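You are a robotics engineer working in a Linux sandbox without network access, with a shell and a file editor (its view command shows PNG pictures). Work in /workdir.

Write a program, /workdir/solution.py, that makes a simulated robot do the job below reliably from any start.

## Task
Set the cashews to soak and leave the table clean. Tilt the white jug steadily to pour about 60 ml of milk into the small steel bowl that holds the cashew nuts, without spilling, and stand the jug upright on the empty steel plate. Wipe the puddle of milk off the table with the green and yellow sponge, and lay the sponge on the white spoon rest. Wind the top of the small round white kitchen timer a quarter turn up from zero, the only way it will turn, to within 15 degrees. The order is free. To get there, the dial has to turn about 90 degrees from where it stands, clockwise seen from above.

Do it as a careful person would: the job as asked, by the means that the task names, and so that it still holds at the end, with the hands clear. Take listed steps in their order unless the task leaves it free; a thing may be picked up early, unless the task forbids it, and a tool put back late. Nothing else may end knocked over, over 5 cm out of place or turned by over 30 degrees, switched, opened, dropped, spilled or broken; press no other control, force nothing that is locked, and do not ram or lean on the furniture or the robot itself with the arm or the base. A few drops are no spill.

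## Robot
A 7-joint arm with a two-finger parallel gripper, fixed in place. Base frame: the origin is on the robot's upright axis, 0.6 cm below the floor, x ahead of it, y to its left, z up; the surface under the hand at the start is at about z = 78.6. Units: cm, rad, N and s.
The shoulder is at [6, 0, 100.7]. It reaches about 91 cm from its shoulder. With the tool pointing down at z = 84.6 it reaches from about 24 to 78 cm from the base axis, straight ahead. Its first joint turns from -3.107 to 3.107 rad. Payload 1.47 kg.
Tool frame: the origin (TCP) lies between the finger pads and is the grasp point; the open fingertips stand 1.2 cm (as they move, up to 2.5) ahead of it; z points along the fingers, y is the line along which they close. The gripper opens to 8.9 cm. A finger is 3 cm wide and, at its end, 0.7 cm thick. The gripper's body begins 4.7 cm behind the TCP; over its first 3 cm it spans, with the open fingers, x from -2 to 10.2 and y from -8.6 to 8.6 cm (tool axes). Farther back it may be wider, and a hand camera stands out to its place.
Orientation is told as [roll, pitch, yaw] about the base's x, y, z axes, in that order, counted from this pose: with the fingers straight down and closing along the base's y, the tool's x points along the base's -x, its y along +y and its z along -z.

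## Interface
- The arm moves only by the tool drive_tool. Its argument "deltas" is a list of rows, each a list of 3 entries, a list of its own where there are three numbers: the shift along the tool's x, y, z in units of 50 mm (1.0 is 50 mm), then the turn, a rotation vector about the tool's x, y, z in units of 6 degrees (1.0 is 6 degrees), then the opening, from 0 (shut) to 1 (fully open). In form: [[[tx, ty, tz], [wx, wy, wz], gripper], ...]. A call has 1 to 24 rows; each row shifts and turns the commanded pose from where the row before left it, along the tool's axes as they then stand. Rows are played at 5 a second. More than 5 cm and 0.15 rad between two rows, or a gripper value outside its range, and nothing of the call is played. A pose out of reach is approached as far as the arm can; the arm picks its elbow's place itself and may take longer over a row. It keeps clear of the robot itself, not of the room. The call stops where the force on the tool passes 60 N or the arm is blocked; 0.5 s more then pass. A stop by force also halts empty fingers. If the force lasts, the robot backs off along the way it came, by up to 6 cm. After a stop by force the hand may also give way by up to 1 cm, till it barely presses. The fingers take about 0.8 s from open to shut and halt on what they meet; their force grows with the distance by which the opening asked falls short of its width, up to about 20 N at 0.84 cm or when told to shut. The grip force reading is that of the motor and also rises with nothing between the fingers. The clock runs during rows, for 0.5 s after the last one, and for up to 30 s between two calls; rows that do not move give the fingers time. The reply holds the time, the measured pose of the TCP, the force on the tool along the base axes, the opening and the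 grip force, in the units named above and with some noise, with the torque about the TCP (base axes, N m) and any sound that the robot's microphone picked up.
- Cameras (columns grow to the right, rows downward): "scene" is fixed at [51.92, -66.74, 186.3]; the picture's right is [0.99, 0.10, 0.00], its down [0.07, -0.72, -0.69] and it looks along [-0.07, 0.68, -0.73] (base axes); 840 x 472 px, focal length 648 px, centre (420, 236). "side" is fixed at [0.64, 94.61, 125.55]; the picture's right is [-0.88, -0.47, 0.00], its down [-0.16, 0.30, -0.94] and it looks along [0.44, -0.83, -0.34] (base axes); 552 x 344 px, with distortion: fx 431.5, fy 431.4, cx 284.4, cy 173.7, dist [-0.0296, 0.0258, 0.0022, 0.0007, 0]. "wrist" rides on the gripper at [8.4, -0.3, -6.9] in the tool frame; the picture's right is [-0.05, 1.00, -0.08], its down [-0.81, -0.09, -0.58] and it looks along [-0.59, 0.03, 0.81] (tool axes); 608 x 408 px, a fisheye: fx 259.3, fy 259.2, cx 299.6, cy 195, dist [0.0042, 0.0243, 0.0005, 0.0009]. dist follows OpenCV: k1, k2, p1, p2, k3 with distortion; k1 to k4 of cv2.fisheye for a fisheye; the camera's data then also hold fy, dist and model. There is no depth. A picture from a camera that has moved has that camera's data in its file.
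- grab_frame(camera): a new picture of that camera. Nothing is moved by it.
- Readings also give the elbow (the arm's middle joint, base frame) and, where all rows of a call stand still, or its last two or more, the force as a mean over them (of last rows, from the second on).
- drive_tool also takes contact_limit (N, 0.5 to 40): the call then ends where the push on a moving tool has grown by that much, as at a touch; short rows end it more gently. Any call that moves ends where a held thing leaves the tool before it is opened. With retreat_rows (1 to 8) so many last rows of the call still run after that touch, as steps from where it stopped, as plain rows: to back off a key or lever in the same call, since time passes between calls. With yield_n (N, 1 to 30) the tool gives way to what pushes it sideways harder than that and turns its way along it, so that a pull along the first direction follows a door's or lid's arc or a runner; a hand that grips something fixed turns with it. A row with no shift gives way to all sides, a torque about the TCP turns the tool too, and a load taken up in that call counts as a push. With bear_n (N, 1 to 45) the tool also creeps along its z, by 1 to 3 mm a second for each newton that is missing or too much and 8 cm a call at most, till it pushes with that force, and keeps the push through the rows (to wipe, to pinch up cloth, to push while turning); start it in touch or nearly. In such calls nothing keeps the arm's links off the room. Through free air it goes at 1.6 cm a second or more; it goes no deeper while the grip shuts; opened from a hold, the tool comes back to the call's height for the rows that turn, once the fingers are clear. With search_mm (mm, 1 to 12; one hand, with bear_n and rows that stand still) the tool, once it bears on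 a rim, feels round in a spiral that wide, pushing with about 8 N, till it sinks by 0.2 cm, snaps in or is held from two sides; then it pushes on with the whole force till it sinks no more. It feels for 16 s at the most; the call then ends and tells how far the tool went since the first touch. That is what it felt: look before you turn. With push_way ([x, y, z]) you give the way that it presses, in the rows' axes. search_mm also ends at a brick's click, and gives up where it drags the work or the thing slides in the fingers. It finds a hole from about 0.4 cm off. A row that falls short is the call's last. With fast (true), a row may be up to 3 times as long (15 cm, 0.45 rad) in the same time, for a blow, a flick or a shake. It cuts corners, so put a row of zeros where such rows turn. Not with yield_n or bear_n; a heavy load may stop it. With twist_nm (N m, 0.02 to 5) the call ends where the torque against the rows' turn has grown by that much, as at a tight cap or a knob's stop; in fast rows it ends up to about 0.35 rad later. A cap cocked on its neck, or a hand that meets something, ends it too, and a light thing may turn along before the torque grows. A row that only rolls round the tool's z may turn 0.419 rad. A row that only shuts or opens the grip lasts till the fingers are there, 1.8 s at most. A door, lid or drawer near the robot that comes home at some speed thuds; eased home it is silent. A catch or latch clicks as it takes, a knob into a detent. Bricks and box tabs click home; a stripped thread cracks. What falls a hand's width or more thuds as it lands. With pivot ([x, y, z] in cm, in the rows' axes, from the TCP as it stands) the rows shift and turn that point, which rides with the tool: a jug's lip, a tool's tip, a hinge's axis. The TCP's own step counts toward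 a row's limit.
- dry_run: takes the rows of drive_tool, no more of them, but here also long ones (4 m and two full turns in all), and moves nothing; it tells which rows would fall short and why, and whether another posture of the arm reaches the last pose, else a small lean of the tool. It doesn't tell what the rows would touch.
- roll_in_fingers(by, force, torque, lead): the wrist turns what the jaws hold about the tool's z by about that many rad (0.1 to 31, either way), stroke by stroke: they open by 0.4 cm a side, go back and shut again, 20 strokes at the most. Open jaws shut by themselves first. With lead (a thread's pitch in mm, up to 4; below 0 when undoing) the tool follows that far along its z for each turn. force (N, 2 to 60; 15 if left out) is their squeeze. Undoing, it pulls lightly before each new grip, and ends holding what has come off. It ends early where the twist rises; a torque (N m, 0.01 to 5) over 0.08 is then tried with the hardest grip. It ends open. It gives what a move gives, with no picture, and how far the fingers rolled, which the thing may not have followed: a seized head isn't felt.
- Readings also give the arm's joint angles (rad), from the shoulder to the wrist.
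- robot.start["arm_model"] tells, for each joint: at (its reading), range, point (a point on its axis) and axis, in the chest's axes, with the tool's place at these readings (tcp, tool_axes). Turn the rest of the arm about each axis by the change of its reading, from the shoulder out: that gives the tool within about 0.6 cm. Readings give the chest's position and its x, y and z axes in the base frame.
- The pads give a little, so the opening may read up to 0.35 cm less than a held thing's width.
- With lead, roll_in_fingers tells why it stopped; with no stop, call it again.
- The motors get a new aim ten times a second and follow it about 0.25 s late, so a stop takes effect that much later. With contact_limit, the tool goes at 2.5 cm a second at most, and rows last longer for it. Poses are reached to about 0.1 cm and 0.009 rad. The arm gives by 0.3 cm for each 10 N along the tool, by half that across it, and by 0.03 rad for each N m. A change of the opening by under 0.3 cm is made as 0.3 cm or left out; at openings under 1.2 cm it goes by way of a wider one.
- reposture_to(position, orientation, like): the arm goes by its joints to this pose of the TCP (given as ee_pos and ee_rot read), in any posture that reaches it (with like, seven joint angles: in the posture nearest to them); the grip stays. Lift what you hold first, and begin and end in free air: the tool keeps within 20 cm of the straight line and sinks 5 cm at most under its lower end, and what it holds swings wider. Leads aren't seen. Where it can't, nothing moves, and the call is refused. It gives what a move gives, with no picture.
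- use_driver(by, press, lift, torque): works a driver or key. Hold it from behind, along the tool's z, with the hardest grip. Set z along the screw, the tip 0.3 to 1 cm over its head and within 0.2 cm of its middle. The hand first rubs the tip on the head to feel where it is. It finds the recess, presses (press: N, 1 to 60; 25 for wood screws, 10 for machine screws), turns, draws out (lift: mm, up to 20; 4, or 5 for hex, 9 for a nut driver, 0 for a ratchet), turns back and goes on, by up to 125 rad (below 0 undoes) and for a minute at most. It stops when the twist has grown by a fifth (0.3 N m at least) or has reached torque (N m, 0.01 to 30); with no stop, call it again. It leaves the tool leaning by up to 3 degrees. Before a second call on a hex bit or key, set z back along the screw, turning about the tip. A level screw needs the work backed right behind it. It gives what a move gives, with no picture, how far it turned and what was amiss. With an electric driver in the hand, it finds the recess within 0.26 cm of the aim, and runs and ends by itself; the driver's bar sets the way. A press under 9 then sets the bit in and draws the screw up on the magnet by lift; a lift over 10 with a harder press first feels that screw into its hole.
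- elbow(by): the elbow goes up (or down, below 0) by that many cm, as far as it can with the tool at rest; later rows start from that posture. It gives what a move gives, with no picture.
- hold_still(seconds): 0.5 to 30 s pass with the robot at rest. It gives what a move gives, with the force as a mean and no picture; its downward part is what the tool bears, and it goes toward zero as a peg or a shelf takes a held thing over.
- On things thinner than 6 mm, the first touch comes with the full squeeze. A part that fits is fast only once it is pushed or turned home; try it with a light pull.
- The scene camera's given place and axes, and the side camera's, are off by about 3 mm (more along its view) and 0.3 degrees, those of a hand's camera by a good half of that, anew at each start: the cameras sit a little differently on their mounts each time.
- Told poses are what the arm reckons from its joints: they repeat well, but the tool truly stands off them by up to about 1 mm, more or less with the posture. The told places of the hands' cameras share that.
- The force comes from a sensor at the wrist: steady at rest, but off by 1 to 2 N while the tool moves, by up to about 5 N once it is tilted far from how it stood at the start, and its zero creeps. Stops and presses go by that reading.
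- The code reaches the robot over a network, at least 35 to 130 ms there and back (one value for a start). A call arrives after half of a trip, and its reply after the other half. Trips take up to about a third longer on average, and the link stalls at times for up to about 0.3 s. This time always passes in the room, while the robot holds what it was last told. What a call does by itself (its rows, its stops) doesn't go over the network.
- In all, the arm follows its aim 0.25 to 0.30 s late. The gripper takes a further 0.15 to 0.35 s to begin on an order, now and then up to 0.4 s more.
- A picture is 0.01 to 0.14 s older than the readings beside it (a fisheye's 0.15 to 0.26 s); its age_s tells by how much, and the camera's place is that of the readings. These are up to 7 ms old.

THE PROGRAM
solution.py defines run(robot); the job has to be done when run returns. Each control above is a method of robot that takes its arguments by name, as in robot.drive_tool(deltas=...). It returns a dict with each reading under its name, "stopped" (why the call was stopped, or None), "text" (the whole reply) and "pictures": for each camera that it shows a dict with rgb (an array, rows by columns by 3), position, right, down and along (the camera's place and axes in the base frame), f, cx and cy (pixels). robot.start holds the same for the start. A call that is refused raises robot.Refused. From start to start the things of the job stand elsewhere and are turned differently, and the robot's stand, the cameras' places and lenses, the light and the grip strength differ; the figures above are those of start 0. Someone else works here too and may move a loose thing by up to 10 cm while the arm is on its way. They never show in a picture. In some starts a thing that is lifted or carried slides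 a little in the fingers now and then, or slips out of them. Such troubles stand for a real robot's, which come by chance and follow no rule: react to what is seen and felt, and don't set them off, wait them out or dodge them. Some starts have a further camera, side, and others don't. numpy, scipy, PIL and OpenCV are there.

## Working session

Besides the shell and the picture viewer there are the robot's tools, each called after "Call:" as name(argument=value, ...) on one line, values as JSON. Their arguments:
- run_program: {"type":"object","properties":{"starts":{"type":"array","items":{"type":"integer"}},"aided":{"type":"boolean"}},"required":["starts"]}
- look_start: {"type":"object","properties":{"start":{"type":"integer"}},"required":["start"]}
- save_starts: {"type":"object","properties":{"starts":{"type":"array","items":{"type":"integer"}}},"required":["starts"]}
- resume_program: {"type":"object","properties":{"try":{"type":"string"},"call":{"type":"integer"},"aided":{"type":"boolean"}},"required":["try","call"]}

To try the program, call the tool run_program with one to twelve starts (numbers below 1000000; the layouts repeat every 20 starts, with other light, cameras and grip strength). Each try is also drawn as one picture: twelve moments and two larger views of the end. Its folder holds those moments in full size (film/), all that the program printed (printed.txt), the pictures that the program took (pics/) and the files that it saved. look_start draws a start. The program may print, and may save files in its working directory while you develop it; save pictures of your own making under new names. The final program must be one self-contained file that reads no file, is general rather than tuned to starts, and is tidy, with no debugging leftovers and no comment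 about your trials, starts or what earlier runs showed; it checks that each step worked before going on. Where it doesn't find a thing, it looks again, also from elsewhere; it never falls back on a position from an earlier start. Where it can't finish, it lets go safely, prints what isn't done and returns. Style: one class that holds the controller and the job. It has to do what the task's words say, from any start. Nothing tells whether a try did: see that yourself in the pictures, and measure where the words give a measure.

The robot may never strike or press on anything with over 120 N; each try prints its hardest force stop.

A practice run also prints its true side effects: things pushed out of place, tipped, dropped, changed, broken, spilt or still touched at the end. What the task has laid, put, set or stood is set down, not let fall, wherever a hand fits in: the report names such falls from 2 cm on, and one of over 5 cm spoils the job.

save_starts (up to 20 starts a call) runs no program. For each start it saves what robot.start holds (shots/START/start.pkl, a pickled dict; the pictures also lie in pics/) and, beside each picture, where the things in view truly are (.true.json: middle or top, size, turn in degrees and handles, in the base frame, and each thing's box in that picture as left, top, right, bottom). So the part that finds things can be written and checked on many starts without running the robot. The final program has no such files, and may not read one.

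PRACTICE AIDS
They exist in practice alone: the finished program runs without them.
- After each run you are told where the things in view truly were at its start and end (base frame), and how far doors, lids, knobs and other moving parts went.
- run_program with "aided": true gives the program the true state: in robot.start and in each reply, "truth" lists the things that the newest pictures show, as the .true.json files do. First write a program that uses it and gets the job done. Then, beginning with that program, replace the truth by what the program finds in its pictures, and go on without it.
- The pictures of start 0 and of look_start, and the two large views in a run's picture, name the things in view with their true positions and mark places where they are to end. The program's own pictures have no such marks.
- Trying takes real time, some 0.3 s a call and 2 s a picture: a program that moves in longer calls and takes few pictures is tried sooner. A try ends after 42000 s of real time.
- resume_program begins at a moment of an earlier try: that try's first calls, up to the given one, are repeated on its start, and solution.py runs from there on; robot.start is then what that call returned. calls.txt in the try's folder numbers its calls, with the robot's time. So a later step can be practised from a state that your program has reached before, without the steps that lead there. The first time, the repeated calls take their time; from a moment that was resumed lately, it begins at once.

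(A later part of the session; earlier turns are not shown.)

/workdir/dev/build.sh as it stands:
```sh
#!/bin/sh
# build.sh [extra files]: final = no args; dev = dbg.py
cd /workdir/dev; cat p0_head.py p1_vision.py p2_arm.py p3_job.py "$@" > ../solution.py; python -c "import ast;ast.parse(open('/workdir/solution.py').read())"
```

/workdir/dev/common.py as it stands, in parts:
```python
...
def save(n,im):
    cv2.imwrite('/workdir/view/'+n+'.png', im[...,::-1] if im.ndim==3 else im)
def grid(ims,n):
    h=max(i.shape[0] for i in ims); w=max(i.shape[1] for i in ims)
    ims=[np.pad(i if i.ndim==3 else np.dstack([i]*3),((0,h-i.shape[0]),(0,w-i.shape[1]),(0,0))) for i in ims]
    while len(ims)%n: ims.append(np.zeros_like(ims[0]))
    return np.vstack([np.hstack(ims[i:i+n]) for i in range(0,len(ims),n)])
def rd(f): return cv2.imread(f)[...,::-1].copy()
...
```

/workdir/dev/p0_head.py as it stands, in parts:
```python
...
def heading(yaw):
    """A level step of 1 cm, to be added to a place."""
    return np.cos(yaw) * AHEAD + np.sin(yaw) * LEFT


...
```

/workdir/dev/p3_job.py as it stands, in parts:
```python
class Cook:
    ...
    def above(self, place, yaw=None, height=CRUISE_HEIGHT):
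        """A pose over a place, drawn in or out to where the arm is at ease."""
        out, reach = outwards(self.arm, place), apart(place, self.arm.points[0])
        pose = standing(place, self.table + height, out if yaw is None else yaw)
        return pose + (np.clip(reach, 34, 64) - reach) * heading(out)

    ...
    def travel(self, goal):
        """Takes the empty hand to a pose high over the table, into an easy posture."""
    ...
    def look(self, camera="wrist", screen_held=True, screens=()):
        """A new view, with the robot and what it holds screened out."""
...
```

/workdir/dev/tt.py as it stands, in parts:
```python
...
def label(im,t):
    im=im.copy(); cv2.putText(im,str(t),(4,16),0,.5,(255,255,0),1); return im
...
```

Call:
run_program(starts=[83,86,88], aided=true)

```text
start 83: the program ran to its end; ended at 141 s after 79 calls; force stops 0; side effects: spilled 37 ml or g; something was spilt; picture: runs/034_start83/film.png
truly, at the start (base frame, cm): milk jug middle [55.6, -0.6, 83.9], turned -47.0 degrees; cashew bowl middle [41.1, 10.6, 80.9], turned 36.0 degrees; steel serving plate middle [63.1, 27.0, 80.1], turned -28.0 degrees; sponge middle [19.8, 24.7, 80.5]; spoon rest middle [51.8, 40.9, 80.3], turned -133.0 degrees; dial middle [4.7, 54.5, 83.7], turned to 0.0 degrees (shut 0.0, open 355.0); plantain slice middle [36.6, 47.0, 80.2]; plantain slice middle [36.3, 50.0, 80.6]; plantain slice middle [34.0, 51.9, 79.8]; plantain slice middle [34.8, 54.0, 81.0]; kitchen timer middle [4.7, 54.5, 80.6], turned 123.0 degrees; power key middle [13.9, 63.4, 84.8], slid to -0.0 (shut 0.0, open 0.1); plantain slice middle [40.0, 49.0, 79.8]; yellow bowl middle [38.5, 52.8, 81.5], turned -43.0 degrees; plantain slice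 middle [38.6, 52.6, 79.9]; menu key middle [12.1, 65.2, 84.8], slid to -0.0 (shut 0.0, open 0.1)
truly, at the end (base frame, cm): milk jug middle [63.4, 26.2, 84.3], turned -72.0 degrees; cashew bowl middle [41.1, 10.6, 80.9], turned 36.0 degrees; steel serving plate middle [63.1, 27.0, 80.1], turned -28.0 degrees; sponge middle [19.8, 24.7, 80.5]; spoon rest middle [51.8, 40.9, 80.3], turned -133.0 degrees; dial middle [4.7, 54.5, 83.7], turned to 0.0 degrees (shut 0.0, open 355.0); wooden spatula middle [78.0, 22.5, 79.4], turned 49.0 degrees; spoon middle [72.4, 40.9, 79.8], turned 146.0 degrees; teaspoon middle [81.7, 42.7, 79.6], turned 158.0 degrees; cashew middle [42.8, 12.0, 79.7], turned 54.0 degrees; cashew middle [41.5, 10.9, 79.7], turned 63.0 degrees; cashew middle [42.3, 9.0, 79.7], turned -33.0 degrees; cashew middle [39.9, 12.2, 79.7], turned 148.0 degrees; cashew middle [40.6, 9.9, 79.8], turned -121.0 degrees; cashew middle [39.4, 9.3, 79.7], turned -124.0 degrees; plantain slice middle [43.6, 49.4, 80.1]
truly, parts that move: dial turns from 0 (shut) to 355 (open) degrees: 0 at the start, 0 to 0 on the way, 0 at the end; power key slides from 0 (shut) to 1 (open) mm: -0 at the start, -0 to -0 on the way, -0 at the end; menu key slides from 0 (shut) to 1 (open) mm: -0 at the start, -0 to -0 on the way, -0 at the end; up key slides from 0 (shut) to 1 (open) mm: -0 at the start, -0 to -0 on the way, -0 at the end
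poured 65 ml
milk 211.34320000000014
late 63.594400000000036

start 86: the program ran to its end; ended at 138 s after 81 calls; force stops 0; side effects: spilled 63 ml or g; something was spilt; picture: runs/034_start86/film.png
truly, at the start (base frame, cm): milk jug middle [63.1, 10.9, 82.1], turned 2.0 degrees; cashew bowl middle [43.9, 7.3, 79.1], turned 50.0 degrees; steel serving plate middle [70.0, 28.7, 78.3], turned -34.0 degrees; sponge middle [28.6, 47.3, 78.7]; spoon rest middle [58.9, 43.1, 78.5], turned -137.0 degrees; dial middle [17.4, 52.1, 81.9], turned to 0.0 degrees (shut 0.0, open 355.0); cashew middle [42.6, 5.6, 77.9], turned -110.0 degrees; cashew middle [43.7, 6.4, 78.0], turned -106.0 degrees; cashew middle [45.5, 6.0, 77.9], turned -19.0 degrees; cashew middle [44.2, 7.7, 77.9], turned 77.0 degrees; cashew middle [42.4, 8.5, 77.9], turned 162.0 degrees; cashew middle [45.3, 9.0, 77.9], turned 68.0 degrees
truly, at the end (base frame, cm): milk jug middle [69.3, 27.5, 82.5], turned -73.0 degrees; cashew bowl middle [43.9, 7.3, 79.1], turned 50.0 degrees; steel serving plate middle [70.0, 28.7, 78.3], turned -34.0 degrees; sponge middle [28.6, 47.3, 78.7]; spoon rest middle [58.9, 43.1, 78.5], turned -137.0 degrees; dial middle [17.4, 52.1, 81.9], turned to 0.0 degrees (shut 0.0, open 355.0); wooden spatula middle [84.2, 23.9, 77.7], turned 47.0 degrees; spoon middle [78.6, 43.2, 78.0], turned 128.0 degrees; teaspoon middle [87.7, 49.2, 77.8], turned 131.0 degrees; plantain slice middle [50.5, 51.8, 78.3]; coconut bowl middle [75.1, 58.3, 79.1], turned -97.0 degrees; cashew middle [44.2, 7.7, 77.9], turned 77.0 degrees; cashew middle [45.5, 6.0, 77.9], turned -19.0 degrees; cashew middle [42.4, 8.5, 77.9], turned 162.0 degrees; cashew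 middle [43.7, 6.4, 78.0], turned -106.0 degrees; plantain slice middle [46.9, 51.5, 78.1]
truly, parts that move: dial turns from 0 (shut) to 355 (open) degrees: 0 at the start, 0 to 0 on the way, 0 at the end; power key slides from 0 (shut) to 1 (open) mm: -0 at the start, -0 to -0 on the way, -0 at the end; menu key slides from 0 (shut) to 1 (open) mm: -0 at the start, -0 to -0 on the way, -0 at the end; up key slides from 0 (shut) to 1 (open) mm: -0 at the start, -0 to -0 on the way, -0 at the end
poured 65 ml
milk 210.41360000000014
late 62.66480000000004

start 88: the program ran to its end; ended at 139 s after 85 calls; force stops 0; side effects: spilled 21 ml or g; something was spilt; picture: runs/034_start88/film.png
truly, at the start (base frame, cm): milk jug middle [34.4, -23.8, 82.4], turned -74.0 degrees; cashew bowl middle [45.9, -21.7, 79.5], turned -89.0 degrees; steel serving plate middle [67.0, -23.5, 78.6], turned -73.0 degrees; sponge middle [32.8, 4.4, 79.0]; spoon rest middle [65.7, -5.5, 78.8], turned -163.0 degrees; dial middle [40.4, 36.6, 82.2], turned to 0.0 degrees (shut 0.0, open 355.0); power key middle [52.1, 36.0, 83.3], slid to -0.0 (shut 0.0, open 0.1); kitchen timer middle [40.4, 36.6, 79.1], turned 171.0 degrees; menu key middle [51.9, 38.6, 83.3], slid to -0.0 (shut 0.0, open 0.1); up key middle [51.6, 41.0, 83.3], slid to -0.0 (shut 0.0, open 0.1); down key middle [50.5, 52.4, 83.3], slid to -0.0 (shut 0.0, open 0.1); plantain slice middle [61.7, 15.3, 79.5]; plantain slice middle [59.7, 14.2, 78.3]; plantain slice middle [60.2, 11.3, 79.2]; timer key middle [50.2, 54.7, 83.3], slid to -0.0 (shut 0.0, open 0.1); plantain slice middle [63.7, 17.6, 78.6]
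truly, at the end (base frame, cm): milk jug middle [66.7, -24.3, 82.8], turned -118.0 degrees; cashew bowl middle [45.9, -21.7, 79.5], turned -89.0 degrees; steel serving plate middle [67.0, -23.5, 78.6], turned -73.0 degrees; sponge middle [32.8, 4.4, 79.0]; spoon rest middle [65.7, -5.5, 78.8], turned -163.0 degrees; dial middle [40.4, 36.6, 82.2], turned to 0.0 degrees (shut 0.0, open 355.0); wooden spatula middle [73.7, -36.8, 78.0], turned 8.0 degrees; spoon middle [82.3, -19.7, 78.3], turned 121.0 degrees; cashew middle [47.9, -21.7, 78.2], turned 23.0 degrees; cashew middle [46.1, -23.9, 78.2], turned -72.0 degrees; cashew middle [46.0, -22.2, 78.2], turned -63.0 degrees; cashew middle [45.6, -20.9, 78.3], turned 114.0 degrees; cashew middle [45.9, -19.6, 78.2], turned 111.0 degrees; cashew middle [43.9, -21.8, 78.2], turned -158.0 degrees; teaspoon middle [92.4, -20.8, 78.1], turned 140.0 degrees; plantain slice middle [65.3, 6.1, 78.7]
truly, parts that move: dial turns from 0 (shut) to 355 (open) degrees: 0 at the start, 0 to 0 on the way, 0 at the end; power key slides from 0 (shut) to 1 (open) mm: -0 at the start, -0 to -0 on the way, -0 at the end; menu key slides from 0 (shut) to 1 (open) mm: -0 at the start, -0 to -0 on the way, -0 at the end; up key slides from 0 (shut) to 1 (open) mm: -0 at the start, -0 to -0 on the way, -0 at the end; down key slides from 0 (shut) to 1 (open) mm: -0 at the start, -0 to -0 on the way, -0 at the end; timer key slides from 0 (shut) to 1 (open) mm: -0 at the start, -0 to -0 on the way, -0 at the end; lock key slides from 0 (shut) to 1 (open) mm: -0 at the start, -0 to -0 on the way, -0 at the end
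poured 61 ml
milk 211.34320000000014
late 63.594400000000036
```

```bash
cd /workdir/dev; python - <<'E'
from tt import *
out=[]
for s in (83,86,88):
    F=sorted(glob.glob(f'/workdir/runs/034_start{s}/film/*'))
    out+=[label(rd(F[k])[40:380],f'{s} '+F[k].split('/')[-1]) for k in (-4,-1)]
save('a',grid(out,2))
E
```

```text
(no output)
```

View /workdir/view/a.png

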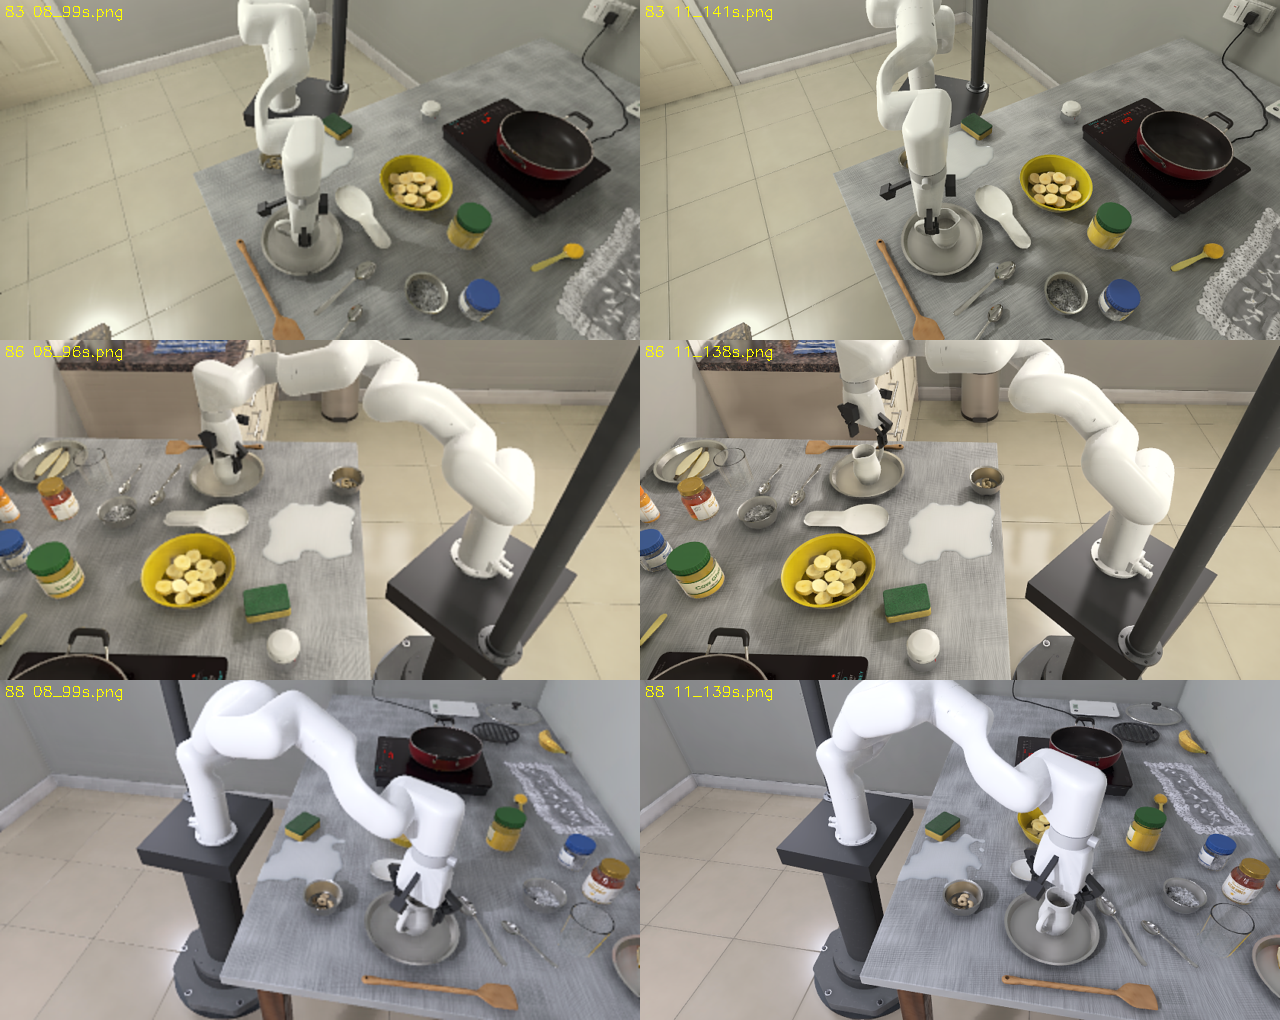

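```bash
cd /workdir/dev
cat > x13.py <<'E'

class Dev(Dev):
    def find_puddle(self):
        b=self.above(self.places['bowl'])
        for s in (-7,7):
            self.travel(b+s*heading(b[3]+np.pi/2)); self.look(); SHOTS[-1]['by']=['splash']
        super().find_puddle()
E
./build.sh dbg.py x13.py
```

```text
(no output)
```

Call:
run_program(starts=[89,90,91,92,93,94,95,96,97,98,99,100])

```text
start 89: the program ran to its end; ended at 277 s after 186 calls; force stops 0; side effects: none; picture: runs/035_start89/film.png
truly, at the start (base frame, cm): milk jug middle [38.1, -36.9, 82.4], turned 162.0 degrees; cashew bowl middle [45.6, -21.8, 79.5], turned 91.0 degrees; steel serving plate middle [67.1, -22.6, 78.6], turned -84.0 degrees; sponge middle [37.9, 3.1, 79.1]; spoon rest middle [66.4, -5.8, 78.9], turned -176.0 degrees; dial middle [38.0, 30.1, 82.2], turned to 0.0 degrees (shut 0.0, open 355.0); cashew middle [45.5, -19.6, 78.2], turned 109.0 degrees; cashew middle [45.6, -21.3, 78.2], turned 118.0 degrees; cashew middle [43.6, -21.9, 78.2], turned -157.0 degrees; cashew middle [46.0, -22.6, 78.4], turned -66.0 degrees; cashew middle [47.7, -21.7, 78.2], turned 22.0 degrees; plantain slice middle [57.9, 9.0, 78.8]; cashew middle [45.7, -23.9, 78.2], turned -69.0 degrees; plantain slice middle [59.6, 11.5, 79.2]; plantain slice middle [61.7, 8.2, 78.4]; plantain slice middle [59.2, 14.4, 78.4]
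truly, at the end (base frame, cm): milk jug middle [66.9, -23.3, 82.8], turned -118.0 degrees; cashew bowl middle [45.6, -21.8, 79.5], turned 91.0 degrees; steel serving plate middle [67.1, -22.6, 78.6], turned -84.0 degrees; sponge middle [64.7, -5.7, 80.6]; spoon rest middle [66.4, -5.8, 78.9], turned -177.0 degrees; dial middle [38.9, 30.8, 82.2], turned to 89.2 degrees (shut 0.0, open 355.0); kitchen timer middle [38.9, 30.8, 79.2], turned 77.0 degrees; power key middle [51.9, 36.3, 83.4], slid to -0.0 (shut 0.0, open 0.1); menu key middle [51.7, 38.9, 83.4], slid to -0.0 (shut 0.0, open 0.1); up key middle [51.5, 41.3, 83.4], slid to -0.0 (shut 0.0, open 0.1); down key middle [50.5, 52.7, 83.4], slid to -0.0 (shut 0.0, open 0.1); timer key middle [50.3, 55.0, 83.4], slid to -0.0 (shut 0.0, open 0.1); lock key middle [50.1, 57.5, 83.4], slid to -0.0 (shut 0.0, open 0.1); plantain slice middle [59.2, 14.4, 78.4]; plantain slice middle [61.2, 15.4, 79.5]; plantain slice middle [63.2, 17.7, 78.6]
truly, parts that move: dial turns from 0 (shut) to 355 (open) degrees: 0 at the start, 0 to 90.4 on the way, 89.2 at the end; down key slides from 0 (shut) to 1 (open) mm: -0 at the start, -0 to -0 on the way, -0 at the end; timer key slides from 0 (shut) to 1 (open) mm: -0 at the start, -0 to -0 on the way, -0 at the end; up key slides from 0 (shut) to 1 (open) mm: -0 at the start, -0 to -0 on the way, -0 at the end; lock key slides from 0 (shut) to 1 (open) mm: -0 at the start, -0 to -0 on the way, -0 at the end; menu key slides from 0 (shut) to 1 (open) mm: -0 at the start, -0 to -0 on the way, -0 at the end; power key slides from 0 (shut) to 1 (open) mm: -0 at the start, -0 to -0 on the way, -0 at the end
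poured 63 ml
wound the timer to 89 degrees
all done

start 90: the program ran to its end; ended at 284 s after 190 calls; force stops 0; side effects: none; picture: runs/035_start90/film.png
truly, at the start (base frame, cm): milk jug middle [60.5, -8.9, 83.4], turned -129.0 degrees; cashew bowl middle [48.8, 1.2, 80.5], turned -109.0 degrees; steel serving plate middle [75.7, 18.4, 79.6], turned -36.0 degrees; sponge middle [28.5, 24.4, 80.1]; spoon rest middle [66.9, 33.4, 79.9], turned -148.0 degrees; dial middle [15.6, 41.6, 83.2], turned to 0.0 degrees (shut 0.0, open 355.0); plantain slice middle [51.3, 40.7, 79.8]; plantain slice middle [51.3, 43.8, 80.2]; kitchen timer middle [15.6, 41.6, 80.2], turned -20.0 degrees; plantain slice middle [49.3, 45.9, 79.4]; plantain slice middle [50.3, 47.9, 80.5]; power key middle [30.7, 59.5, 84.4], slid to -0.0 (shut 0.0, open 0.1); plantain slice middle [54.9, 42.3, 79.4]; yellow bowl middle [53.9, 46.2, 81.0], turned -50.0 degrees; plantain slice middle [53.9, 46.0, 79.4]; menu key middle [29.0, 61.5, 84.4], slid to -0.0 (shut 0.0, open 0.1)
truly, at the end (base frame, cm): milk jug middle [72.4, 16.8, 83.8], turned -82.0 degrees; cashew bowl middle [48.8, 1.2, 80.5], turned -109.0 degrees; steel serving plate middle [75.7, 18.4, 79.6], turned -36.0 degrees; sponge middle [65.3, 32.8, 81.6]; spoon rest middle [66.9, 33.4, 79.9], turned -148.0 degrees; dial middle [15.5, 41.9, 83.2], turned to 91.4 degrees (shut 0.0, open 355.0); kitchen timer middle [15.5, 41.9, 80.2], turned -20.0 degrees; power key middle [30.7, 59.5, 84.4], slid to -0.0 (shut 0.0, open 0.1); menu key middle [29.0, 61.5, 84.4], slid to -0.0 (shut 0.0, open 0.1); up key middle [27.4, 63.4, 84.4], slid to -0.0 (shut 0.0, open 0.1); down key middle [20.1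, 72.1, 84.4], slid to -0.0 (shut 0.0, open 0.1); timer key middle [18.6, 73.8, 84.4], slid to -0.0 (shut 0.0, open 0.1); lock key middle [17.0, 75.7, 84.4], slid to -0.0 (shut 0.0, open 0.1); plantain slice middle [49.3, 45.9, 79.4]; plantain slice middle [50.3, 47.9, 80.5]; plantain slice middle [51.3, 43.8, 80.2]
truly, parts that move: dial turns from 0 (shut) to 355 (open) degrees: 0 at the start, 0 to 92.8 on the way, 91.4 at the end; power key slides from 0 (shut) to 1 (open) mm: -0 at the start, -0 to -0 on the way, -0 at the end; menu key slides from 0 (shut) to 1 (open) mm: -0 at the start, -0 to -0 on the way, -0 at the end; up key slides from 0 (shut) to 1 (open) mm: -0 at the start, -0 to -0 on the way, -0 at the end; down key slides from 0 (shut) to 1 (open) mm: -0 at the start, -0 to -0 on the way, -0 at the end; timer key slides from 0 (shut) to 1 (open) mm: -0 at the start, -0 to -0 on the way, -0 at the end; lock key slides from 0 (shut) to 1 (open) mm: -0 at the start, -0 to -0 on the way, -0 at the end
poured 65 ml
wound the timer to 92 degrees
all done

start 91: the program ran to its end; ended at 258 s after 178 calls; force stops 0; side effects: none; picture: runs/035_start91/film.png
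truly, at the start (base frame, cm): milk jug middle [32.4, -41.7, 82.7], turned 39.0 degrees; cashew bowl middle [41.0, -26.9, 79.7], turned 180.0 degrees; steel serving plate middle [63.5, -28.1, 78.9], turned -83.0 degrees; sponge middle [48.5, 12.5, 79.3]; spoon rest middle [63.3, -10.6, 79.1], turned 166.0 degrees; dial middle [38.4, 33.1, 82.5], turned to 0.0 degrees (shut 0.0, open 355.0); cashew middle [41.0, -24.9, 78.5], turned 111.0 degrees; cashew middle [38.8, -27.1, 78.5], turned -162.0 degrees; cashew middle [41.8, -26.6, 78.6], turned 24.0 degrees; cashew middle [40.5, -27.0, 78.5], turned -153.0 degrees; cashew middle [43.1, -26.9, 78.5], turned 20.0 degrees; cashew middle [41.0, -29.0, 78.5], turned -68.0 degrees; plantain slice middle [58.3, 4.6, 79.0]; plantain slice middle [60.3, 6.9, 79.4]; plantain slice middle [62.0, 3.4, 78.7]
truly, at the end (base frame, cm): milk jug middle [63.3, -28.7, 83.1], turned -124.0 degrees; cashew bowl middle [41.0, -26.9, 79.7], turned -180.0 degrees; steel serving plate middle [63.5, -28.1, 78.9], turned -83.0 degrees; sponge middle [61.4, -10.8, 80.9]; spoon rest middle [63.2, -11.0, 79.1], turned 166.0 degrees; dial middle [38.5, 33.3, 82.5], turned to 93.2 degrees (shut 0.0, open 355.0); kitchen timer middle [38.5, 33.3, 79.4], turned -112.0 degrees; power key middle [55.4, 32.4, 83.6], slid to -0.0 (shut 0.0, open 0.1); menu key middle [55.5, 35.0, 83.6], slid to -0.0 (shut 0.0, open 0.1); up key middle [55.6, 37.4, 83.6], slid to -0.0 (shut 0.0, open 0.1); down key middle [55.9, 48.8, 83.6], slid to -0.0 (shut 0.0, open 0.1); timer key middle [55.9, 51.1, 83.6], slid to -0.0 (shut 0.0, open 0.1); lock key middle [56.0, 53.6, 83.6], slid to -0.0 (shut 0.0, open 0.1); plantain slice middle [60.2, 9.8, 78.6]; plantain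 slice middle [62.3, 10.6, 79.8]; induction cooker middle [71.3, 43.1, 80.7], turned -92.0 degrees
truly, parts that move: dial turns from 0 (shut) to 355 (open) degrees: 0 at the start, 0 to 94.3 on the way, 93.2 at the end; up key slides from 0 (shut) to 1 (open) mm: -0 at the start, -0 to -0 on the way, -0 at the end; menu key slides from 0 (shut) to 1 (open) mm: -0 at the start, -0 to -0 on the way, -0 at the end; power key slides from 0 (shut) to 1 (open) mm: -0 at the start, -0 to -0 on the way, -0 at the end; down key slides from 0 (shut) to 1 (open) mm: -0 at the start, -0 to -0 on the way, -0 at the end; timer key slides from 0 (shut) to 1 (open) mm: -0 at the start, -0 to -0 on the way, -0 at the end; lock key slides from 0 (shut) to 1 (open) mm: -0 at the start, -0 to -0 on the way, -0 at the end
poured 63 ml
wound the timer to 93 degrees
all done

start 92: the program ran to its end; ended at 283 s after 189 calls; force stops 0; side effects: none; picture: runs/035_start92/film.png
truly, at the start (base frame, cm): milk jug middle [46.6, -6.6, 82.9], turned -75.0 degrees; cashew bowl middle [56.1, 3.5, 80.0], turned -59.0 degrees; steel serving plate middle [69.1, 14.6, 79.1], turned -61.0 degrees; sponge middle [30.7, 27.4, 79.5]; spoon rest middle [61.4, 31.0, 79.3], turned -147.0 degrees; dial middle [20.0, 44.7, 82.7], turned to 0.0 degrees (shut 0.0, open 355.0); cashew middle [55.0, 5.3, 78.7], turned 141.0 degrees; cashew middle [55.4, 4.0, 78.8], turned 144.0 degrees; cashew middle [54.3, 2.4, 78.7], turned -128.0 degrees; cashew middle [56.4, 3.1, 78.7], turned -33.0 degrees; cashew middle [57.8, 4.6, 78.7], turned 53.0 degrees; plantain slice middle [45.4, 37.8, 79.3]; cashew middle [57.3, 1.7, 78.7], turned -42.0 degrees; plantain slice middle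 [45.5, 40.9, 79.7]; plantain slice middle [49.0, 39.4, 78.9]; plantain slice middle [52.7, 39.4, 79.2]
truly, at the end (base frame, cm): milk jug middle [69.2, 13.9, 83.3], turned -85.0 degrees; cashew bowl middle [56.1, 3.5, 80.0], turned -59.0 degrees; steel serving plate middle [69.2, 14.6, 79.1], turned -61.0 degrees; sponge middle [60.2, 29.5, 81.1]; spoon rest middle [61.6, 30.6, 79.3], turned -147.0 degrees; dial middle [20.0, 44.8, 82.7], turned to 92.7 degrees (shut 0.0, open 355.0); power key middle [24.9, 56.8, 83.8], slid to -0.0 (shut 0.0, open 0.1); kitchen timer middle [20.0, 44.8, 79.6], turned 94.0 degrees; menu key middle [23.2, 58.8, 83.8], slid to -0.0 (shut 0.0, open 0.1); up key middle [21.7, 60.6, 83.8], slid to -0.0 (shut 0.0, open 0.1); down key middle [14.4, 69.4, 83.8], slid to -0.0 (shut 0.0, open 0.1); timer key middle [12.9, 71.1, 83.8], slid to -0.0 (shut 0.0, open 0.1); plantain slice middle [44.5, 45.0, 80.0]; plantain slice middle [43.4, 43.0, 78.8]; plantain slice middle [44.8, 48.0, 79.1]; plantain slice middle [45.5, 40.9, 79.7]
truly, parts that move: dial turns from 0 (shut) to 355 (open) degrees: 0 at the start, 0 to 93.9 on the way, 92.7 at the end; power key slides from 0 (shut) to 1 (open) mm: -0 at the start, -0 to -0 on the way, -0 at the end; menu key slides from 0 (shut) to 1 (open) mm: -0 at the start, -0 to -0 on the way, -0 at the end; up key slides from 0 (shut) to 1 (open) mm: -0 at the start, -0 to -0 on the way, -0 at the end; down key slides from 0 (shut) to 1 (open) mm: -0 at the start, -0 to -0 on the way, -0 at the end; timer key slides from 0 (shut) to 1 (open) mm: -0 at the start, -0 to -0 on the way, -0 at the end; lock key slides from 0 (shut) to 1 (open) mm: -0 at the start, -0 to -0 on the way, -0 at the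 end
poured 62 ml
wound the timer to 93 degrees
all done

start 93: the program ran to its end; ended at 269 s after 187 calls; force stops 0; side effects: none; picture: runs/035_start93/film.png
truly, at the start (base frame, cm): milk jug middle [47.9, -1.8, 83.2], turned 146.0 degrees; cashew bowl middle [59.3, 5.5, 80.3], turned -97.0 degrees; steel serving plate middle [68.2, 22.4, 79.4], turned -55.0 degrees; sponge middle [38.5, 36.0, 79.9]; spoon rest middle [60.3, 37.5, 79.7], turned -151.0 degrees; dial middle [26.9, 44.3, 83.0], turned to 0.0 degrees (shut 0.0, open 355.0); cashew middle [57.3, 5.7, 79.0], turned -166.0 degrees; cashew middle [59.2, 3.3, 79.0], turned -79.0 degrees; cashew middle [59.3, 5.0, 79.0], turned -70.0 degrees; cashew middle [59.1, 6.4, 79.2], turned 107.0 degrees; cashew middle [59.5, 7.6, 79.0], turned 104.0 degrees; cashew middle [61.3, 5.3, 79.0], turned 15.0 degrees
truly, at the end (base frame, cm): milk jug middle [68.4, 21.6, 83.6], turned -78.0 degrees; cashew bowl middle [59.3, 5.5, 80.3], turned -97.0 degrees; steel serving plate middle [68.2, 22.4, 79.4], turned -55.0 degrees; sponge middle [58.4, 36.7, 81.4]; spoon rest middle [60.3, 37.5, 79.7], turned -151.0 degrees; dial middle [27.6, 44.9, 83.0], turned to 90.3 degrees (shut 0.0, open 355.0); kitchen timer middle [27.6, 44.9, 80.0], turned 54.0 degrees; power key middle [23.4, 61.4, 84.2], slid to -0.0 (shut 0.0, open 0.1); menu key middle [21.7, 63.3, 84.2], slid to -0.0 (shut 0.0, open 0.1); plantain slice middle [43.6, 50.7, 80.3]; plantain slice middle [42.7, 48.6, 79.2]; up key middle [20.0, 65.1, 84.2], slid to -0.0 (shut 0.0, open 0.1); plantain slice middle [44.8, 46.6, 80.0]; plantain slice middle [44.9, 43.6, 79.6]; plantain slice middle [43.8, 53.7, 79.4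]; yellow bowl middle [47.3, 49.2, 80.8], turned -47.0 degrees
truly, parts that move: dial turns from 0 (shut) to 355 (open) degrees: 0 at the start, 0 to 91.5 on the way, 90.3 at the end; power key slides from 0 (shut) to 1 (open) mm: -0 at the start, -0 to -0 on the way, -0 at the end; menu key slides from 0 (shut) to 1 (open) mm: -0 at the start, -0 to -0 on the way, -0 at the end; up key slides from 0 (shut) to 1 (open) mm: -0 at the start, -0 to -0 on the way, -0 at the end; down key slides from 0 (shut) to 1 (open) mm: -0 at the start, -0 to -0 on the way, -0 at the end; timer key slides from 0 (shut) to 1 (open) mm: -0 at the start, -0 to -0 on the way, -0 at the end
poured 63 ml
wound the timer to 90 degrees
all done

start 94: the program ran to its end; ended at 283 s after 194 calls; force stops 0; side effects: none; picture: runs/035_start94/film.png
truly, at the start (base frame, cm): milk jug middle [57.5, -10.4, 82.7], turned 138.0 degrees; cashew bowl middle [54.1, 3.4, 79.8], turned 140.0 degrees; steel serving plate middle [68.5, 15.7, 78.9], turned -41.0 degrees; sponge middle [28.4, 23.1, 79.3]; spoon rest middle [59.8, 29.8, 79.1], turned -152.0 degrees; dial middle [8.4, 38.4, 82.5], turned to 0.0 degrees (shut 0.0, open 355.0); cashew middle [52.8, 1.9, 78.5], turned -108.0 degrees; cashew middle [55.7, 2.1, 78.5], turned -19.0 degrees; cashew middle [54.9, 3.2, 78.6], turned -16.0 degrees; cashew middle [53.6, 3.7, 78.5], turned 167.0 degrees; cashew middle [52.3, 4.8, 78.5], turned 158.0 degrees; cashew middle [55.3, 5.0, 78.5], turned 72.0 degrees
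truly, at the end (base frame, cm): milk jug middle [68.6, 15.0, 83.1], turned -83.0 degrees; cashew bowl middle [54.1, 3.4, 79.8], turned 140.0 degrees; steel serving plate middle [68.5, 15.7, 78.9], turned -41.0 degrees; sponge middle [58.0, 29.2, 80.9]; spoon rest middle [59.8, 29.8, 79.1], turned -152.0 degrees; dial middle [8.4, 40.8, 82.5], turned to 94.0 degrees (shut 0.0, open 355.0); kitchen timer middle [8.4, 40.8, 79.4], turned -42.0 degrees; power key middle [25.1, 58.3, 83.6], slid to -0.0 (shut 0.0, open 0.1); menu key middle [23.4, 60.3, 83.6], slid to -0.0 (shut 0.0, open 0.1); up key middle [21.9, 62.2, 83.6], slid to -0.0 (shut 0.0, open 0.1); plantain slice middle [43.5, 44.3, 78.6]; plantain slice middle [44.5, 46.3, 79.8]; plantain slice middle [45.5, 42.2, 79.5]; plantain slice middle [45.4, 39.1, 79.1]; plantain slice middle [44.9, 49.3, 78.9]
truly, parts that move: dial turns from 0 (shut) to 355 (open) degrees: 0 at the start, 0 to 95.2 on the way, 94 at the end; power key slides from 0 (shut) to 1 (open) mm: -0 at the start, -0 to -0 on the way, -0 at the end; menu key slides from 0 (shut) to 1 (open) mm: -0 at the start, -0 to -0 on the way, -0 at the end; up key slides from 0 (shut) to 1 (open) mm: -0 at the start, -0 to -0 on the way, -0 at the end; down key slides from 0 (shut) to 1 (open) mm: -0 at the start, -0 to -0 on the way, -0 at the end; timer key slides from 0 (shut) to 1 (open) mm: -0 at the start, -0 to -0 on the way, -0 at the end; lock key slides from 0 (shut) to 1 (open) mm: -0 at the start, -0 to -0 on the way, -0 at the end
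poured 62 ml
wound the timer to 95 degrees
all done

start 95: the program ran to its end; ended at 338 s after 242 calls; force stops 0; side effects: none; picture: runs/035_start95/film.png
truly, at the start (base frame, cm): milk jug middle [50.5, -1.2, 83.4], turned 13.0 degrees; cashew bowl middle [56.0, 11.5, 80.5], turned -153.0 degrees; steel serving plate middle [74.1, 21.1, 79.6], turned -38.0 degrees; sponge middle [30.7, 25.8, 80.0]; spoon rest middle [62.7, 36.0, 79.8], turned -139.0 degrees; dial middle [19.4, 54.7, 83.2], turned to 0.0 degrees (shut 0.0, open 355.0); cashew middle [54.1, 10.4, 79.2], turned -135.0 degrees; cashew middle [55.0, 13.3, 79.2], turned 139.0 degrees; cashew middle [55.5, 11.2, 79.2], turned -126.0 degrees; cashew middle [56.5, 12.1, 79.3], turned 51.0 degrees; cashew middle [56.9, 9.7, 79.2], turned -41.0 degrees; cashew middle [57.8, 12.5, 79.2], turned 48.0 degrees; plantain slice middle [48.3, 43.0, 79.8]
truly, at the end (base frame, cm): milk jug middle [72.0, 19.7, 83.8], turned -80.0 degrees; cashew bowl middle [56.0, 11.5, 80.5], turned -153.0 degrees; steel serving plate middle [74.1, 21.1, 79.6], turned -38.0 degrees; sponge middle [61.3, 35.2, 81.6]; spoon rest middle [62.7, 36.0, 79.8], turned -140.0 degrees; dial middle [19.4, 55.0, 83.2], turned to 92.5 degrees (shut 0.0, open 355.0); power key middle [27.8, 62.1, 84.3], slid to -0.0 (shut 0.0, open 0.1); menu key middle [26.2, 64.1, 84.3], slid to -0.0 (shut 0.0, open 0.1); up key middle [24.6, 65.9, 84.3], slid to -0.0 (shut 0.0, open 0.1); kitchen timer middle [19.4, 55.0, 80.1], turned 27.0 degrees; down key middle [17.3, 74.7, 84.3], slid to -0.0 (shut 0.0, open 0.1); timer key middle [15.9, 76.5, 84.3], slid to -0.0 (shut 0.0, open 0.1); lock key middle [14.3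, 78.4, 84.3], slid to -0.0 (shut 0.0, open 0.1); induction cooker middle [32.7, 80.6, 81.4], turned -50.0 degrees; plantain slice middle [47.4, 50.2, 80.5]; plantain slice middle [46.3, 48.2, 79.3]
truly, parts that move: dial turns from 0 (shut) to 355 (open) degrees: 0 at the start, 0 to 94.7 on the way, 92.5 at the end; power key slides from 0 (shut) to 1 (open) mm: -0 at the start, -0 to -0 on the way, -0 at the end; menu key slides from 0 (shut) to 1 (open) mm: -0 at the start, -0 to -0 on the way, -0 at the end; up key slides from 0 (shut) to 1 (open) mm: -0 at the start, -0 to -0 on the way, -0 at the end; down key slides from 0 (shut) to 1 (open) mm: -0 at the start, -0 to -0 on the way, -0 at the end; timer key slides from 0 (shut) to 1 (open) mm: -0 at the start, -0 to -0 on the way, -0 at the end; lock key slides from 0 (shut) to 1 (open) mm: -0 at the start, -0 to -0 on the way, -0 at the end
soak_cashews: the jug has slid in the fingers
poured 54 ml
wound the timer to 93 degrees
all done

start 96: the program ran to its end; ended at 277 s after 189 calls; force stops 0; side effects: none; picture: runs/035_start96/film.png
truly, at the start (base frame, cm): milk jug middle [53.2, -2.6, 83.8], turned -94.0 degrees; cashew bowl middle [51.1, 17.8, 80.8], turned 145.0 degrees; steel serving plate middle [67.7, 28.2, 80.0], turned -51.0 degrees; sponge middle [23.2, 41.2, 80.4]; spoon rest middle [57.1, 41.1, 80.2], turned -136.0 degrees; dial middle [5.3, 45.3, 83.5], turned to 0.0 degrees (shut 0.0, open 355.0); kitchen timer middle [5.3, 45.3, 80.5], turned 35.0 degrees; power key middle [18.8, 64.1, 84.7], slid to -0.0 (shut 0.0, open 0.1); menu key middle [16.9, 65.8, 84.7], slid to -0.0 (shut 0.0, open 0.1); up key middle [15.1, 67.5, 84.7], slid to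 -0.0 (shut 0.0, open 0.1); down key middle [6.8, 75.2, 84.7], slid to -0.0 (shut 0.0, open 0.1); plantain slice middle [39.0, 52.8, 79.7]; plantain slice middle [39.8, 54.9, 80.8]; plantain slice middle [41.3, 50.9, 80.5]; plantain slice middle [41.6, 47.9, 80.1]; timer key middle [5.1, 76.8, 84.7], slid to -0.0 (shut 0.0, open 0.1)
truly, at the end (base frame, cm): milk jug middle [67.9, 27.5, 84.2], turned -73.0 degrees; cashew bowl middle [51.1, 17.8, 80.8], turned 145.0 degrees; steel serving plate middle [67.7, 28.2, 80.0], turned -51.0 degrees; sponge middle [56.4, 39.4, 81.9]; spoon rest middle [57.4, 40.8, 80.2], turned -136.0 degrees; dial middle [5.8, 45.6, 83.5], turned to 89.5 degrees (shut 0.0, open 355.0); kitchen timer middle [5.8, 45.6, 80.5], turned 29.0 degrees; power key middle [18.8, 64.1, 84.7], slid to -0.0 (shut 0.0, open 0.1); menu key middle [16.9, 65.8, 84.7], slid to -0.0 (shut 0.0, open 0.1); up key middle [15.1, 67.5, 84.7], slid to -0.0 (shut 0.0, open 0.1); down key middle [6.8, 75.2, 84.7], slid to -0.0 (shut 0.0, open 0.1); timer key middle [5.1, 76.8, 84.7], slid to -0.0 (shut 0.0, open 0.1); lock key middle [3.2, 78.5, 84.7], slid to -0.0 (shut 0.0, open 0.1); plantain slice middle [39.0, 52.8, 79.7]; plantain slice middle [39.8, 54.9, 80.8]; plantain slice middle [41.3, 50.9, 80.5]
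truly, parts that move: dial turns from 0 (shut) to 355 (open) degrees: 0 at the start, 0 to 90.6 on the way, 89.5 at the end; power key slides from 0 (shut) to 1 (open) mm: -0 at the start, -0 to -0 on the way, -0 at the end; menu key slides from 0 (shut) to 1 (open) mm: -0 at the start, -0 to -0 on the way, -0 at the end; up key slides from 0 (shut) to 1 (open) mm: -0 at the start, -0 to -0 on the way, -0 at the end; down key slides from 0 (shut) to 1 (open) mm: -0 at the start, -0 to -0 on the way, -0 at the end; timer key slides from 0 (shut) to 1 (open) mm: -0 at the start, -0 to -0 on the way, -0 at the end; lock key slides from 0 (shut) to 1 (open) mm: -0 at the start, -0 to -0 on the way, -0 at the end
poured 60 ml
wound the timer to 89 degrees
all done

start 97: the program ran to its end; ended at 460 s after 316 calls; force stops 0; side effects: none; picture: runs/035_start97/film.png
truly, at the start (base frame, cm): milk jug middle [61.9, -9.2, 83.6], turned 58.0 degrees; cashew bowl middle [51.9, -0.1, 80.6], turned -115.0 degrees; steel serving plate middle [75.5, 13.3, 79.8], turned -62.0 degrees; sponge middle [39.1, 25.0, 80.2]; spoon rest middle [64.7, 28.9, 80.0], turned -141.0 degrees; dial middle [12.1, 34.2, 83.3], turned to 0.0 degrees (shut 0.0, open 355.0); cashew middle [50.0, 0.8, 79.4], turned 176.0 degrees; cashew middle [51.9, 0.8, 79.5], turned 88.0 degrees; cashew middle [51.1, -2.1, 79.4], turned -98.0 degrees; cashew middle [51.7, -0.6, 79.4], turned -88.0 degrees; cashew middle [52.7, 1.9, 79.4], turned 85.0 degrees; cashew middle [53.7, -0.9, 79.4], turned -3.0 degrees; plantain slice middle [50.5, 36.1, 79.9]
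truly, at the end (base frame, cm): milk jug middle [73.3, 12.2, 84.0], turned -87.0 degrees; cashew bowl middle [51.9, -0.1, 80.6], turned -115.0 degrees; steel serving plate middle [75.5, 13.3, 79.8], turned -62.0 degrees; sponge middle [63.1, 27.9, 81.7]; spoon rest middle [64.7, 28.9, 80.0], turned -141.0 degrees; dial middle [12.0, 34.1, 83.3], turned to 93.5 degrees (shut 0.0, open 355.0); kitchen timer middle [12.0, 34.1, 80.3], turned -72.0 degrees; power key middle [30.4, 55.5, 84.5], slid to -0.0 (shut 0.0, open 0.1); menu key middle [28.7, 57.5, 84.5], slid to -0.0 (shut 0.0, open 0.1); up key middle [27.2, 59.4, 84.5], slid to -0.0 (shut 0.0, open 0.1); down key middle [20.1, 68.3, 84.5], slid to -0.0 (shut 0.0, open 0.1); timer key middle [18.7, 70.1, 84.5], slid to -0.0 (shut 0.0, open 0.1); lock key middle [17.1, 72.1, 84.5], slid to -0.0 (shut 0.0, open 0.1); plantain slice middle [48.6, 41.3, 79.5]; plantain slice middle [49.7, 43.3, 80.6]; plantain slice middle [50.5, 36.1, 79.9]
truly, parts that move: dial turns from 0 (shut) to 355 (open) degrees: 0 at the start, 0 to 94.9 on the way, 93.5 at the end; power key slides from 0 (shut) to 1 (open) mm: -0 at the start, -0 to -0 on the way, -0 at the end; menu key slides from 0 (shut) to 1 (open) mm: -0 at the start, -0 to -0 on the way, -0 at the end; up key slides from 0 (shut) to 1 (open) mm: -0 at the start, -0 to -0 on the way, -0 at the end; down key slides from 0 (shut) to 1 (open) mm: -0 at the start, -0 to -0 on the way, -0 at the end; timer key slides from 0 (shut) to 1 (open) mm: -0 at the start, -0 to -0 on the way, -0 at the end; lock key slides from 0 (shut) to 1 (open) mm: -0 at the start, -0 to -0 on the way, -0 at the end
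soak_cashews: the jug has slid in the fingers
soak_cashews: the jug has slid in the fingers
soak_cashews: the jug has slid in the fingers
soak_cashews: the jug has slid in the fingers
poured 63 ml
wound the timer to 94 degrees
all done

start 98: the program ran to its end; ended at 395 s after 272 calls; force stops 0; side effects: none; picture: runs/035_start98/film.png
truly, at the start (base frame, cm): milk jug middle [45.5, -35.9, 82.1], turned 142.0 degrees; cashew bowl middle [33.4, -19.7, 79.2], turned -160.0 degrees; steel serving plate middle [63.3, -23.0, 78.3], turned -100.0 degrees; sponge middle [45.9, 7.1, 78.8]; spoon rest middle [66.3, -5.4, 78.6], turned -171.0 degrees; dial middle [29.2, 26.0, 81.9], turned to 0.0 degrees (shut 0.0, open 355.0); cashew middle [35.4, -18.9, 77.9], turned 40.0 degrees; cashew middle [34.1, -19.1, 78.1], turned 43.0 degrees; cashew middle [34.1, -21.6, 77.9], turned -48.0 degrees; cashew middle [32.7, -17.8, 77.9], turned 131.0 degrees; cashew middle [33.0, -19.9, 77.9], turned -133.0 degrees; cashew middle [31.4, -20.6, 77.9], turned -142.0 degrees; plantain slice middle [58.9, 9.7, 78.5]
truly, at the end (base frame, cm): milk jug middle [62.9, -23.4, 82.5], turned -119.0 degrees; cashew bowl middle [33.4, -19.7, 79.2], turned -160.0 degrees; steel serving plate middle [63.3, -23.0, 78.3], turned -100.0 degrees; sponge middle [64.7, -6.4, 80.3]; spoon rest middle [66.3, -5.8, 78.6], turned -171.0 degrees; dial middle [27.1, 25.3, 81.9], turned to 88.3 degrees (shut 0.0, open 355.0); kitchen timer middle [27.1, 25.3, 78.9], turned 87.0 degrees; power key middle [53.7, 37.2, 83.1], slid to -0.0 (shut 0.0, open 0.1); menu key middle [53.6, 39.8, 83.1], slid to -0.0 (shut 0.0, open 0.1); up key middle [53.5, 42.2, 83.1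], slid to -0.0 (shut 0.0, open 0.1); plantain slice middle [60.3, 15.0, 78.1]; down key middle [52.8, 53.6, 83.1], slid to -0.0 (shut 0.0, open 0.1); plantain slice middle [58.9, 9.7, 78.5]; plantain slice middle [60.7, 12.1, 78.9]; plantain slice middle [62.4, 16.0, 79.2]; timer key middle [52.7, 55.8, 83.1], slid to -0.0 (shut 0.0, open 0.1)
truly, parts that move: dial turns from 0 (shut) to 355 (open) degrees: 0 at the start, 0 to 90 on the way, 88.3 at the end; down key slides from 0 (shut) to 1 (open) mm: -0 at the start, -0 to -0 on the way, -0 at the end; up key slides from 0 (shut) to 1 (open) mm: -0 at the start, -0 to -0 on the way, -0 at the end; timer key slides from 0 (shut) to 1 (open) mm: -0 at the start, -0 to -0 on the way, -0 at the end; menu key slides from 0 (shut) to 1 (open) mm: -0 at the start, -0 to -0 on the way, -0 at the end; power key slides from 0 (shut) to 1 (open) mm: -0 at the start, -0 to -0 on the way, -0 at the end; lock key slides from 0 (shut) to 1 (open) mm: -0 at the start, -0 to -0 on the way, -0 at the end
soak_cashews: the jug has slid in the fingers
soak_cashews: the jug has slid in the fingers
poured 65 ml
wound the timer to 89 degrees
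all done

start 99: the program ran to its end; ended at 275 s after 183 calls; force stops 0; side effects: none; picture: runs/035_start99/film.png
truly, at the start (base frame, cm): milk jug middle [46.2, -4.1, 83.9], turned 138.0 degrees; cashew bowl middle [47.0, 15.0, 80.9], turned 34.0 degrees; steel serving plate middle [64.1, 26.9, 80.1], turned -44.0 degrees; sponge middle [26.3, 42.5, 80.5]; spoon rest middle [54.6, 41.0, 80.3], turned -152.0 degrees; dial middle [10.8, 37.5, 83.6], turned to 0.0 degrees (shut 0.0, open 355.0); cashew middle [45.3, 13.7, 79.7], turned -126.0 degrees; cashew middle [45.8, 16.6, 79.7], turned 146.0 degrees; cashew middle [46.5, 14.2, 79.8], turned -123.0 degrees; cashew middle [47.4, 15.3, 79.7], turned 61.0 degrees; cashew middle [48.1, 13.3, 79.7], turned -35.0 degrees; cashew middle [48.7, 16.3, 79.7], turned 52.0 degrees; kitchen timer middle [10.8, 37.5, 80.6], turned 9.0 degrees; plantain slice middle [37.7, 46.1, 80.2]
truly, at the end (base frame, cm): milk jug middle [64.6, 26.3, 84.3], turned -72.0 degrees; cashew bowl middle [47.0, 15.0, 80.9], turned 34.0 degrees; steel serving plate middle [64.1, 26.9, 80.1], turned -44.0 degrees; sponge middle [53.0, 40.5, 82.0]; spoon rest middle [54.6, 41.0, 80.3], turned -152.0 degrees; dial middle [11.1, 37.7, 83.6], turned to 92.6 degrees (shut 0.0, open 355.0); kitchen timer middle [11.1, 37.7, 80.6], turned 7.0 degrees; plantain slice middle [35.0, 51.0, 79.8]; plantain slice middle [37.7, 46.1, 80.2]; plantain slice middle [37.3, 49.1, 80.6]; plantain slice middle [35.9, 53.1, 80.9]; plantain slice middle [35.8, 56.1, 80.0]; yellow bowl middle [39.6, 51.9, 81.4], turned -43.0 degrees; plantain slice middle [41.0, 48.1, 79.8]; plantain slice middle [39.7, 51.7, 79.9]; plantain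 slice middle [39.2, 55.4, 80.4]
truly, parts that move: dial turns from 0 (shut) to 355 (open) degrees: 0 at the start, 0 to 93.8 on the way, 92.6 at the end; power key slides from 0 (shut) to 1 (open) mm: -0 at the start, -0 to -0 on the way, -0 at the end; menu key slides from 0 (shut) to 1 (open) mm: -0 at the start, -0 to -0 on the way, -0 at the end; up key slides from 0 (shut) to 1 (open) mm: -0 at the start, -0 to -0 on the way, -0 at the end
poured 64 ml
wound the timer to 93 degrees
all done

start 100: the program ran to its end; ended at 273 s after 189 calls; force stops 0; side effects: none; picture: runs/035_start100/film.png
truly, at the start (base frame, cm): milk jug middle [61.3, 1.1, 83.6], turned -166.0 degrees; cashew bowl middle [50.1, 13.7, 80.6], turned -180.0 degrees; steel serving plate middle [70.8, 27.8, 79.8], turned -42.0 degrees; sponge middle [38.4, 38.8, 80.2]; spoon rest middle [59.7, 42.2, 80.0], turned -149.0 degrees; dial middle [25.7, 32.6, 83.4], turned to 0.0 degrees (shut 0.0, open 355.0); cashew middle [47.9, 13.6, 79.4], turned -162.0 degrees; cashew middle [50.1, 11.7, 79.4], turned -68.0 degrees; cashew middle [49.6, 13.7, 79.4], turned -153.0 degrees; cashew middle [50.9, 14.1, 79.5], turned 24.0 degrees; cashew middle [50.0, 15.8, 79.4], turned 112.0 degrees; cashew middle [52.2, 13.8, 79.4], turned 21.0 degrees
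truly, at the end (base frame, cm): milk jug middle [69.2, 26.3, 84.0], turned -74.0 degrees; cashew bowl middle [50.1, 13.7, 80.6], turned -180.0 degrees; steel serving plate middle [70.8, 27.8, 79.8], turned -42.0 degrees; sponge middle [57.8, 41.6, 81.7]; spoon rest middle [59.7, 42.2, 80.0], turned -149.0 degrees; dial middle [25.8, 32.9, 83.4], turned to 93.2 degrees (shut 0.0, open 355.0); kitchen timer middle [25.8, 32.9, 80.3], turned 8.0 degrees; plantain slice middle [45.0, 48.1, 79.9]; plantain slice middle [44.7, 51.1, 80.3]; plantain slice middle [42.5, 53.1, 79.5]; plantain slice middle [43.4, 55.1, 80.7]; plantain slice middle [48.4, 49.9, 79.5]; yellow bowl middle [47.1, 53.7, 81.2], turned -45.0 degrees; power key middle [22.9, 65.3, 84.5], slid to -0.0 (shut 0.0, open 0.1); plantain slice middle [47.2, 53.5, 79.6]; plantain slice middle [43.5, 58.2, 79.8]
truly, parts that move: dial turns from 0 (shut) to 355 (open) degrees: 0 at the start, 0 to 94.3 on the way, 93.2 at the end; power key slides from 0 (shut) to 1 (open) mm: -0 at the start, -0 to -0 on the way, -0 at the end; menu key slides from 0 (shut) to 1 (open) mm: -0 at the start, -0 to -0 on the way, -0 at the end; up key slides from 0 (shut) to 1 (open) mm: -0 at the start, -0 to -0 on the way, -0 at the end; down key slides from 0 (shut) to 1 (open) mm: -0 at the start, -0 to -0 on the way, -0 at the end
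poured 66 ml
wound the timer to 94 degrees
all done
```

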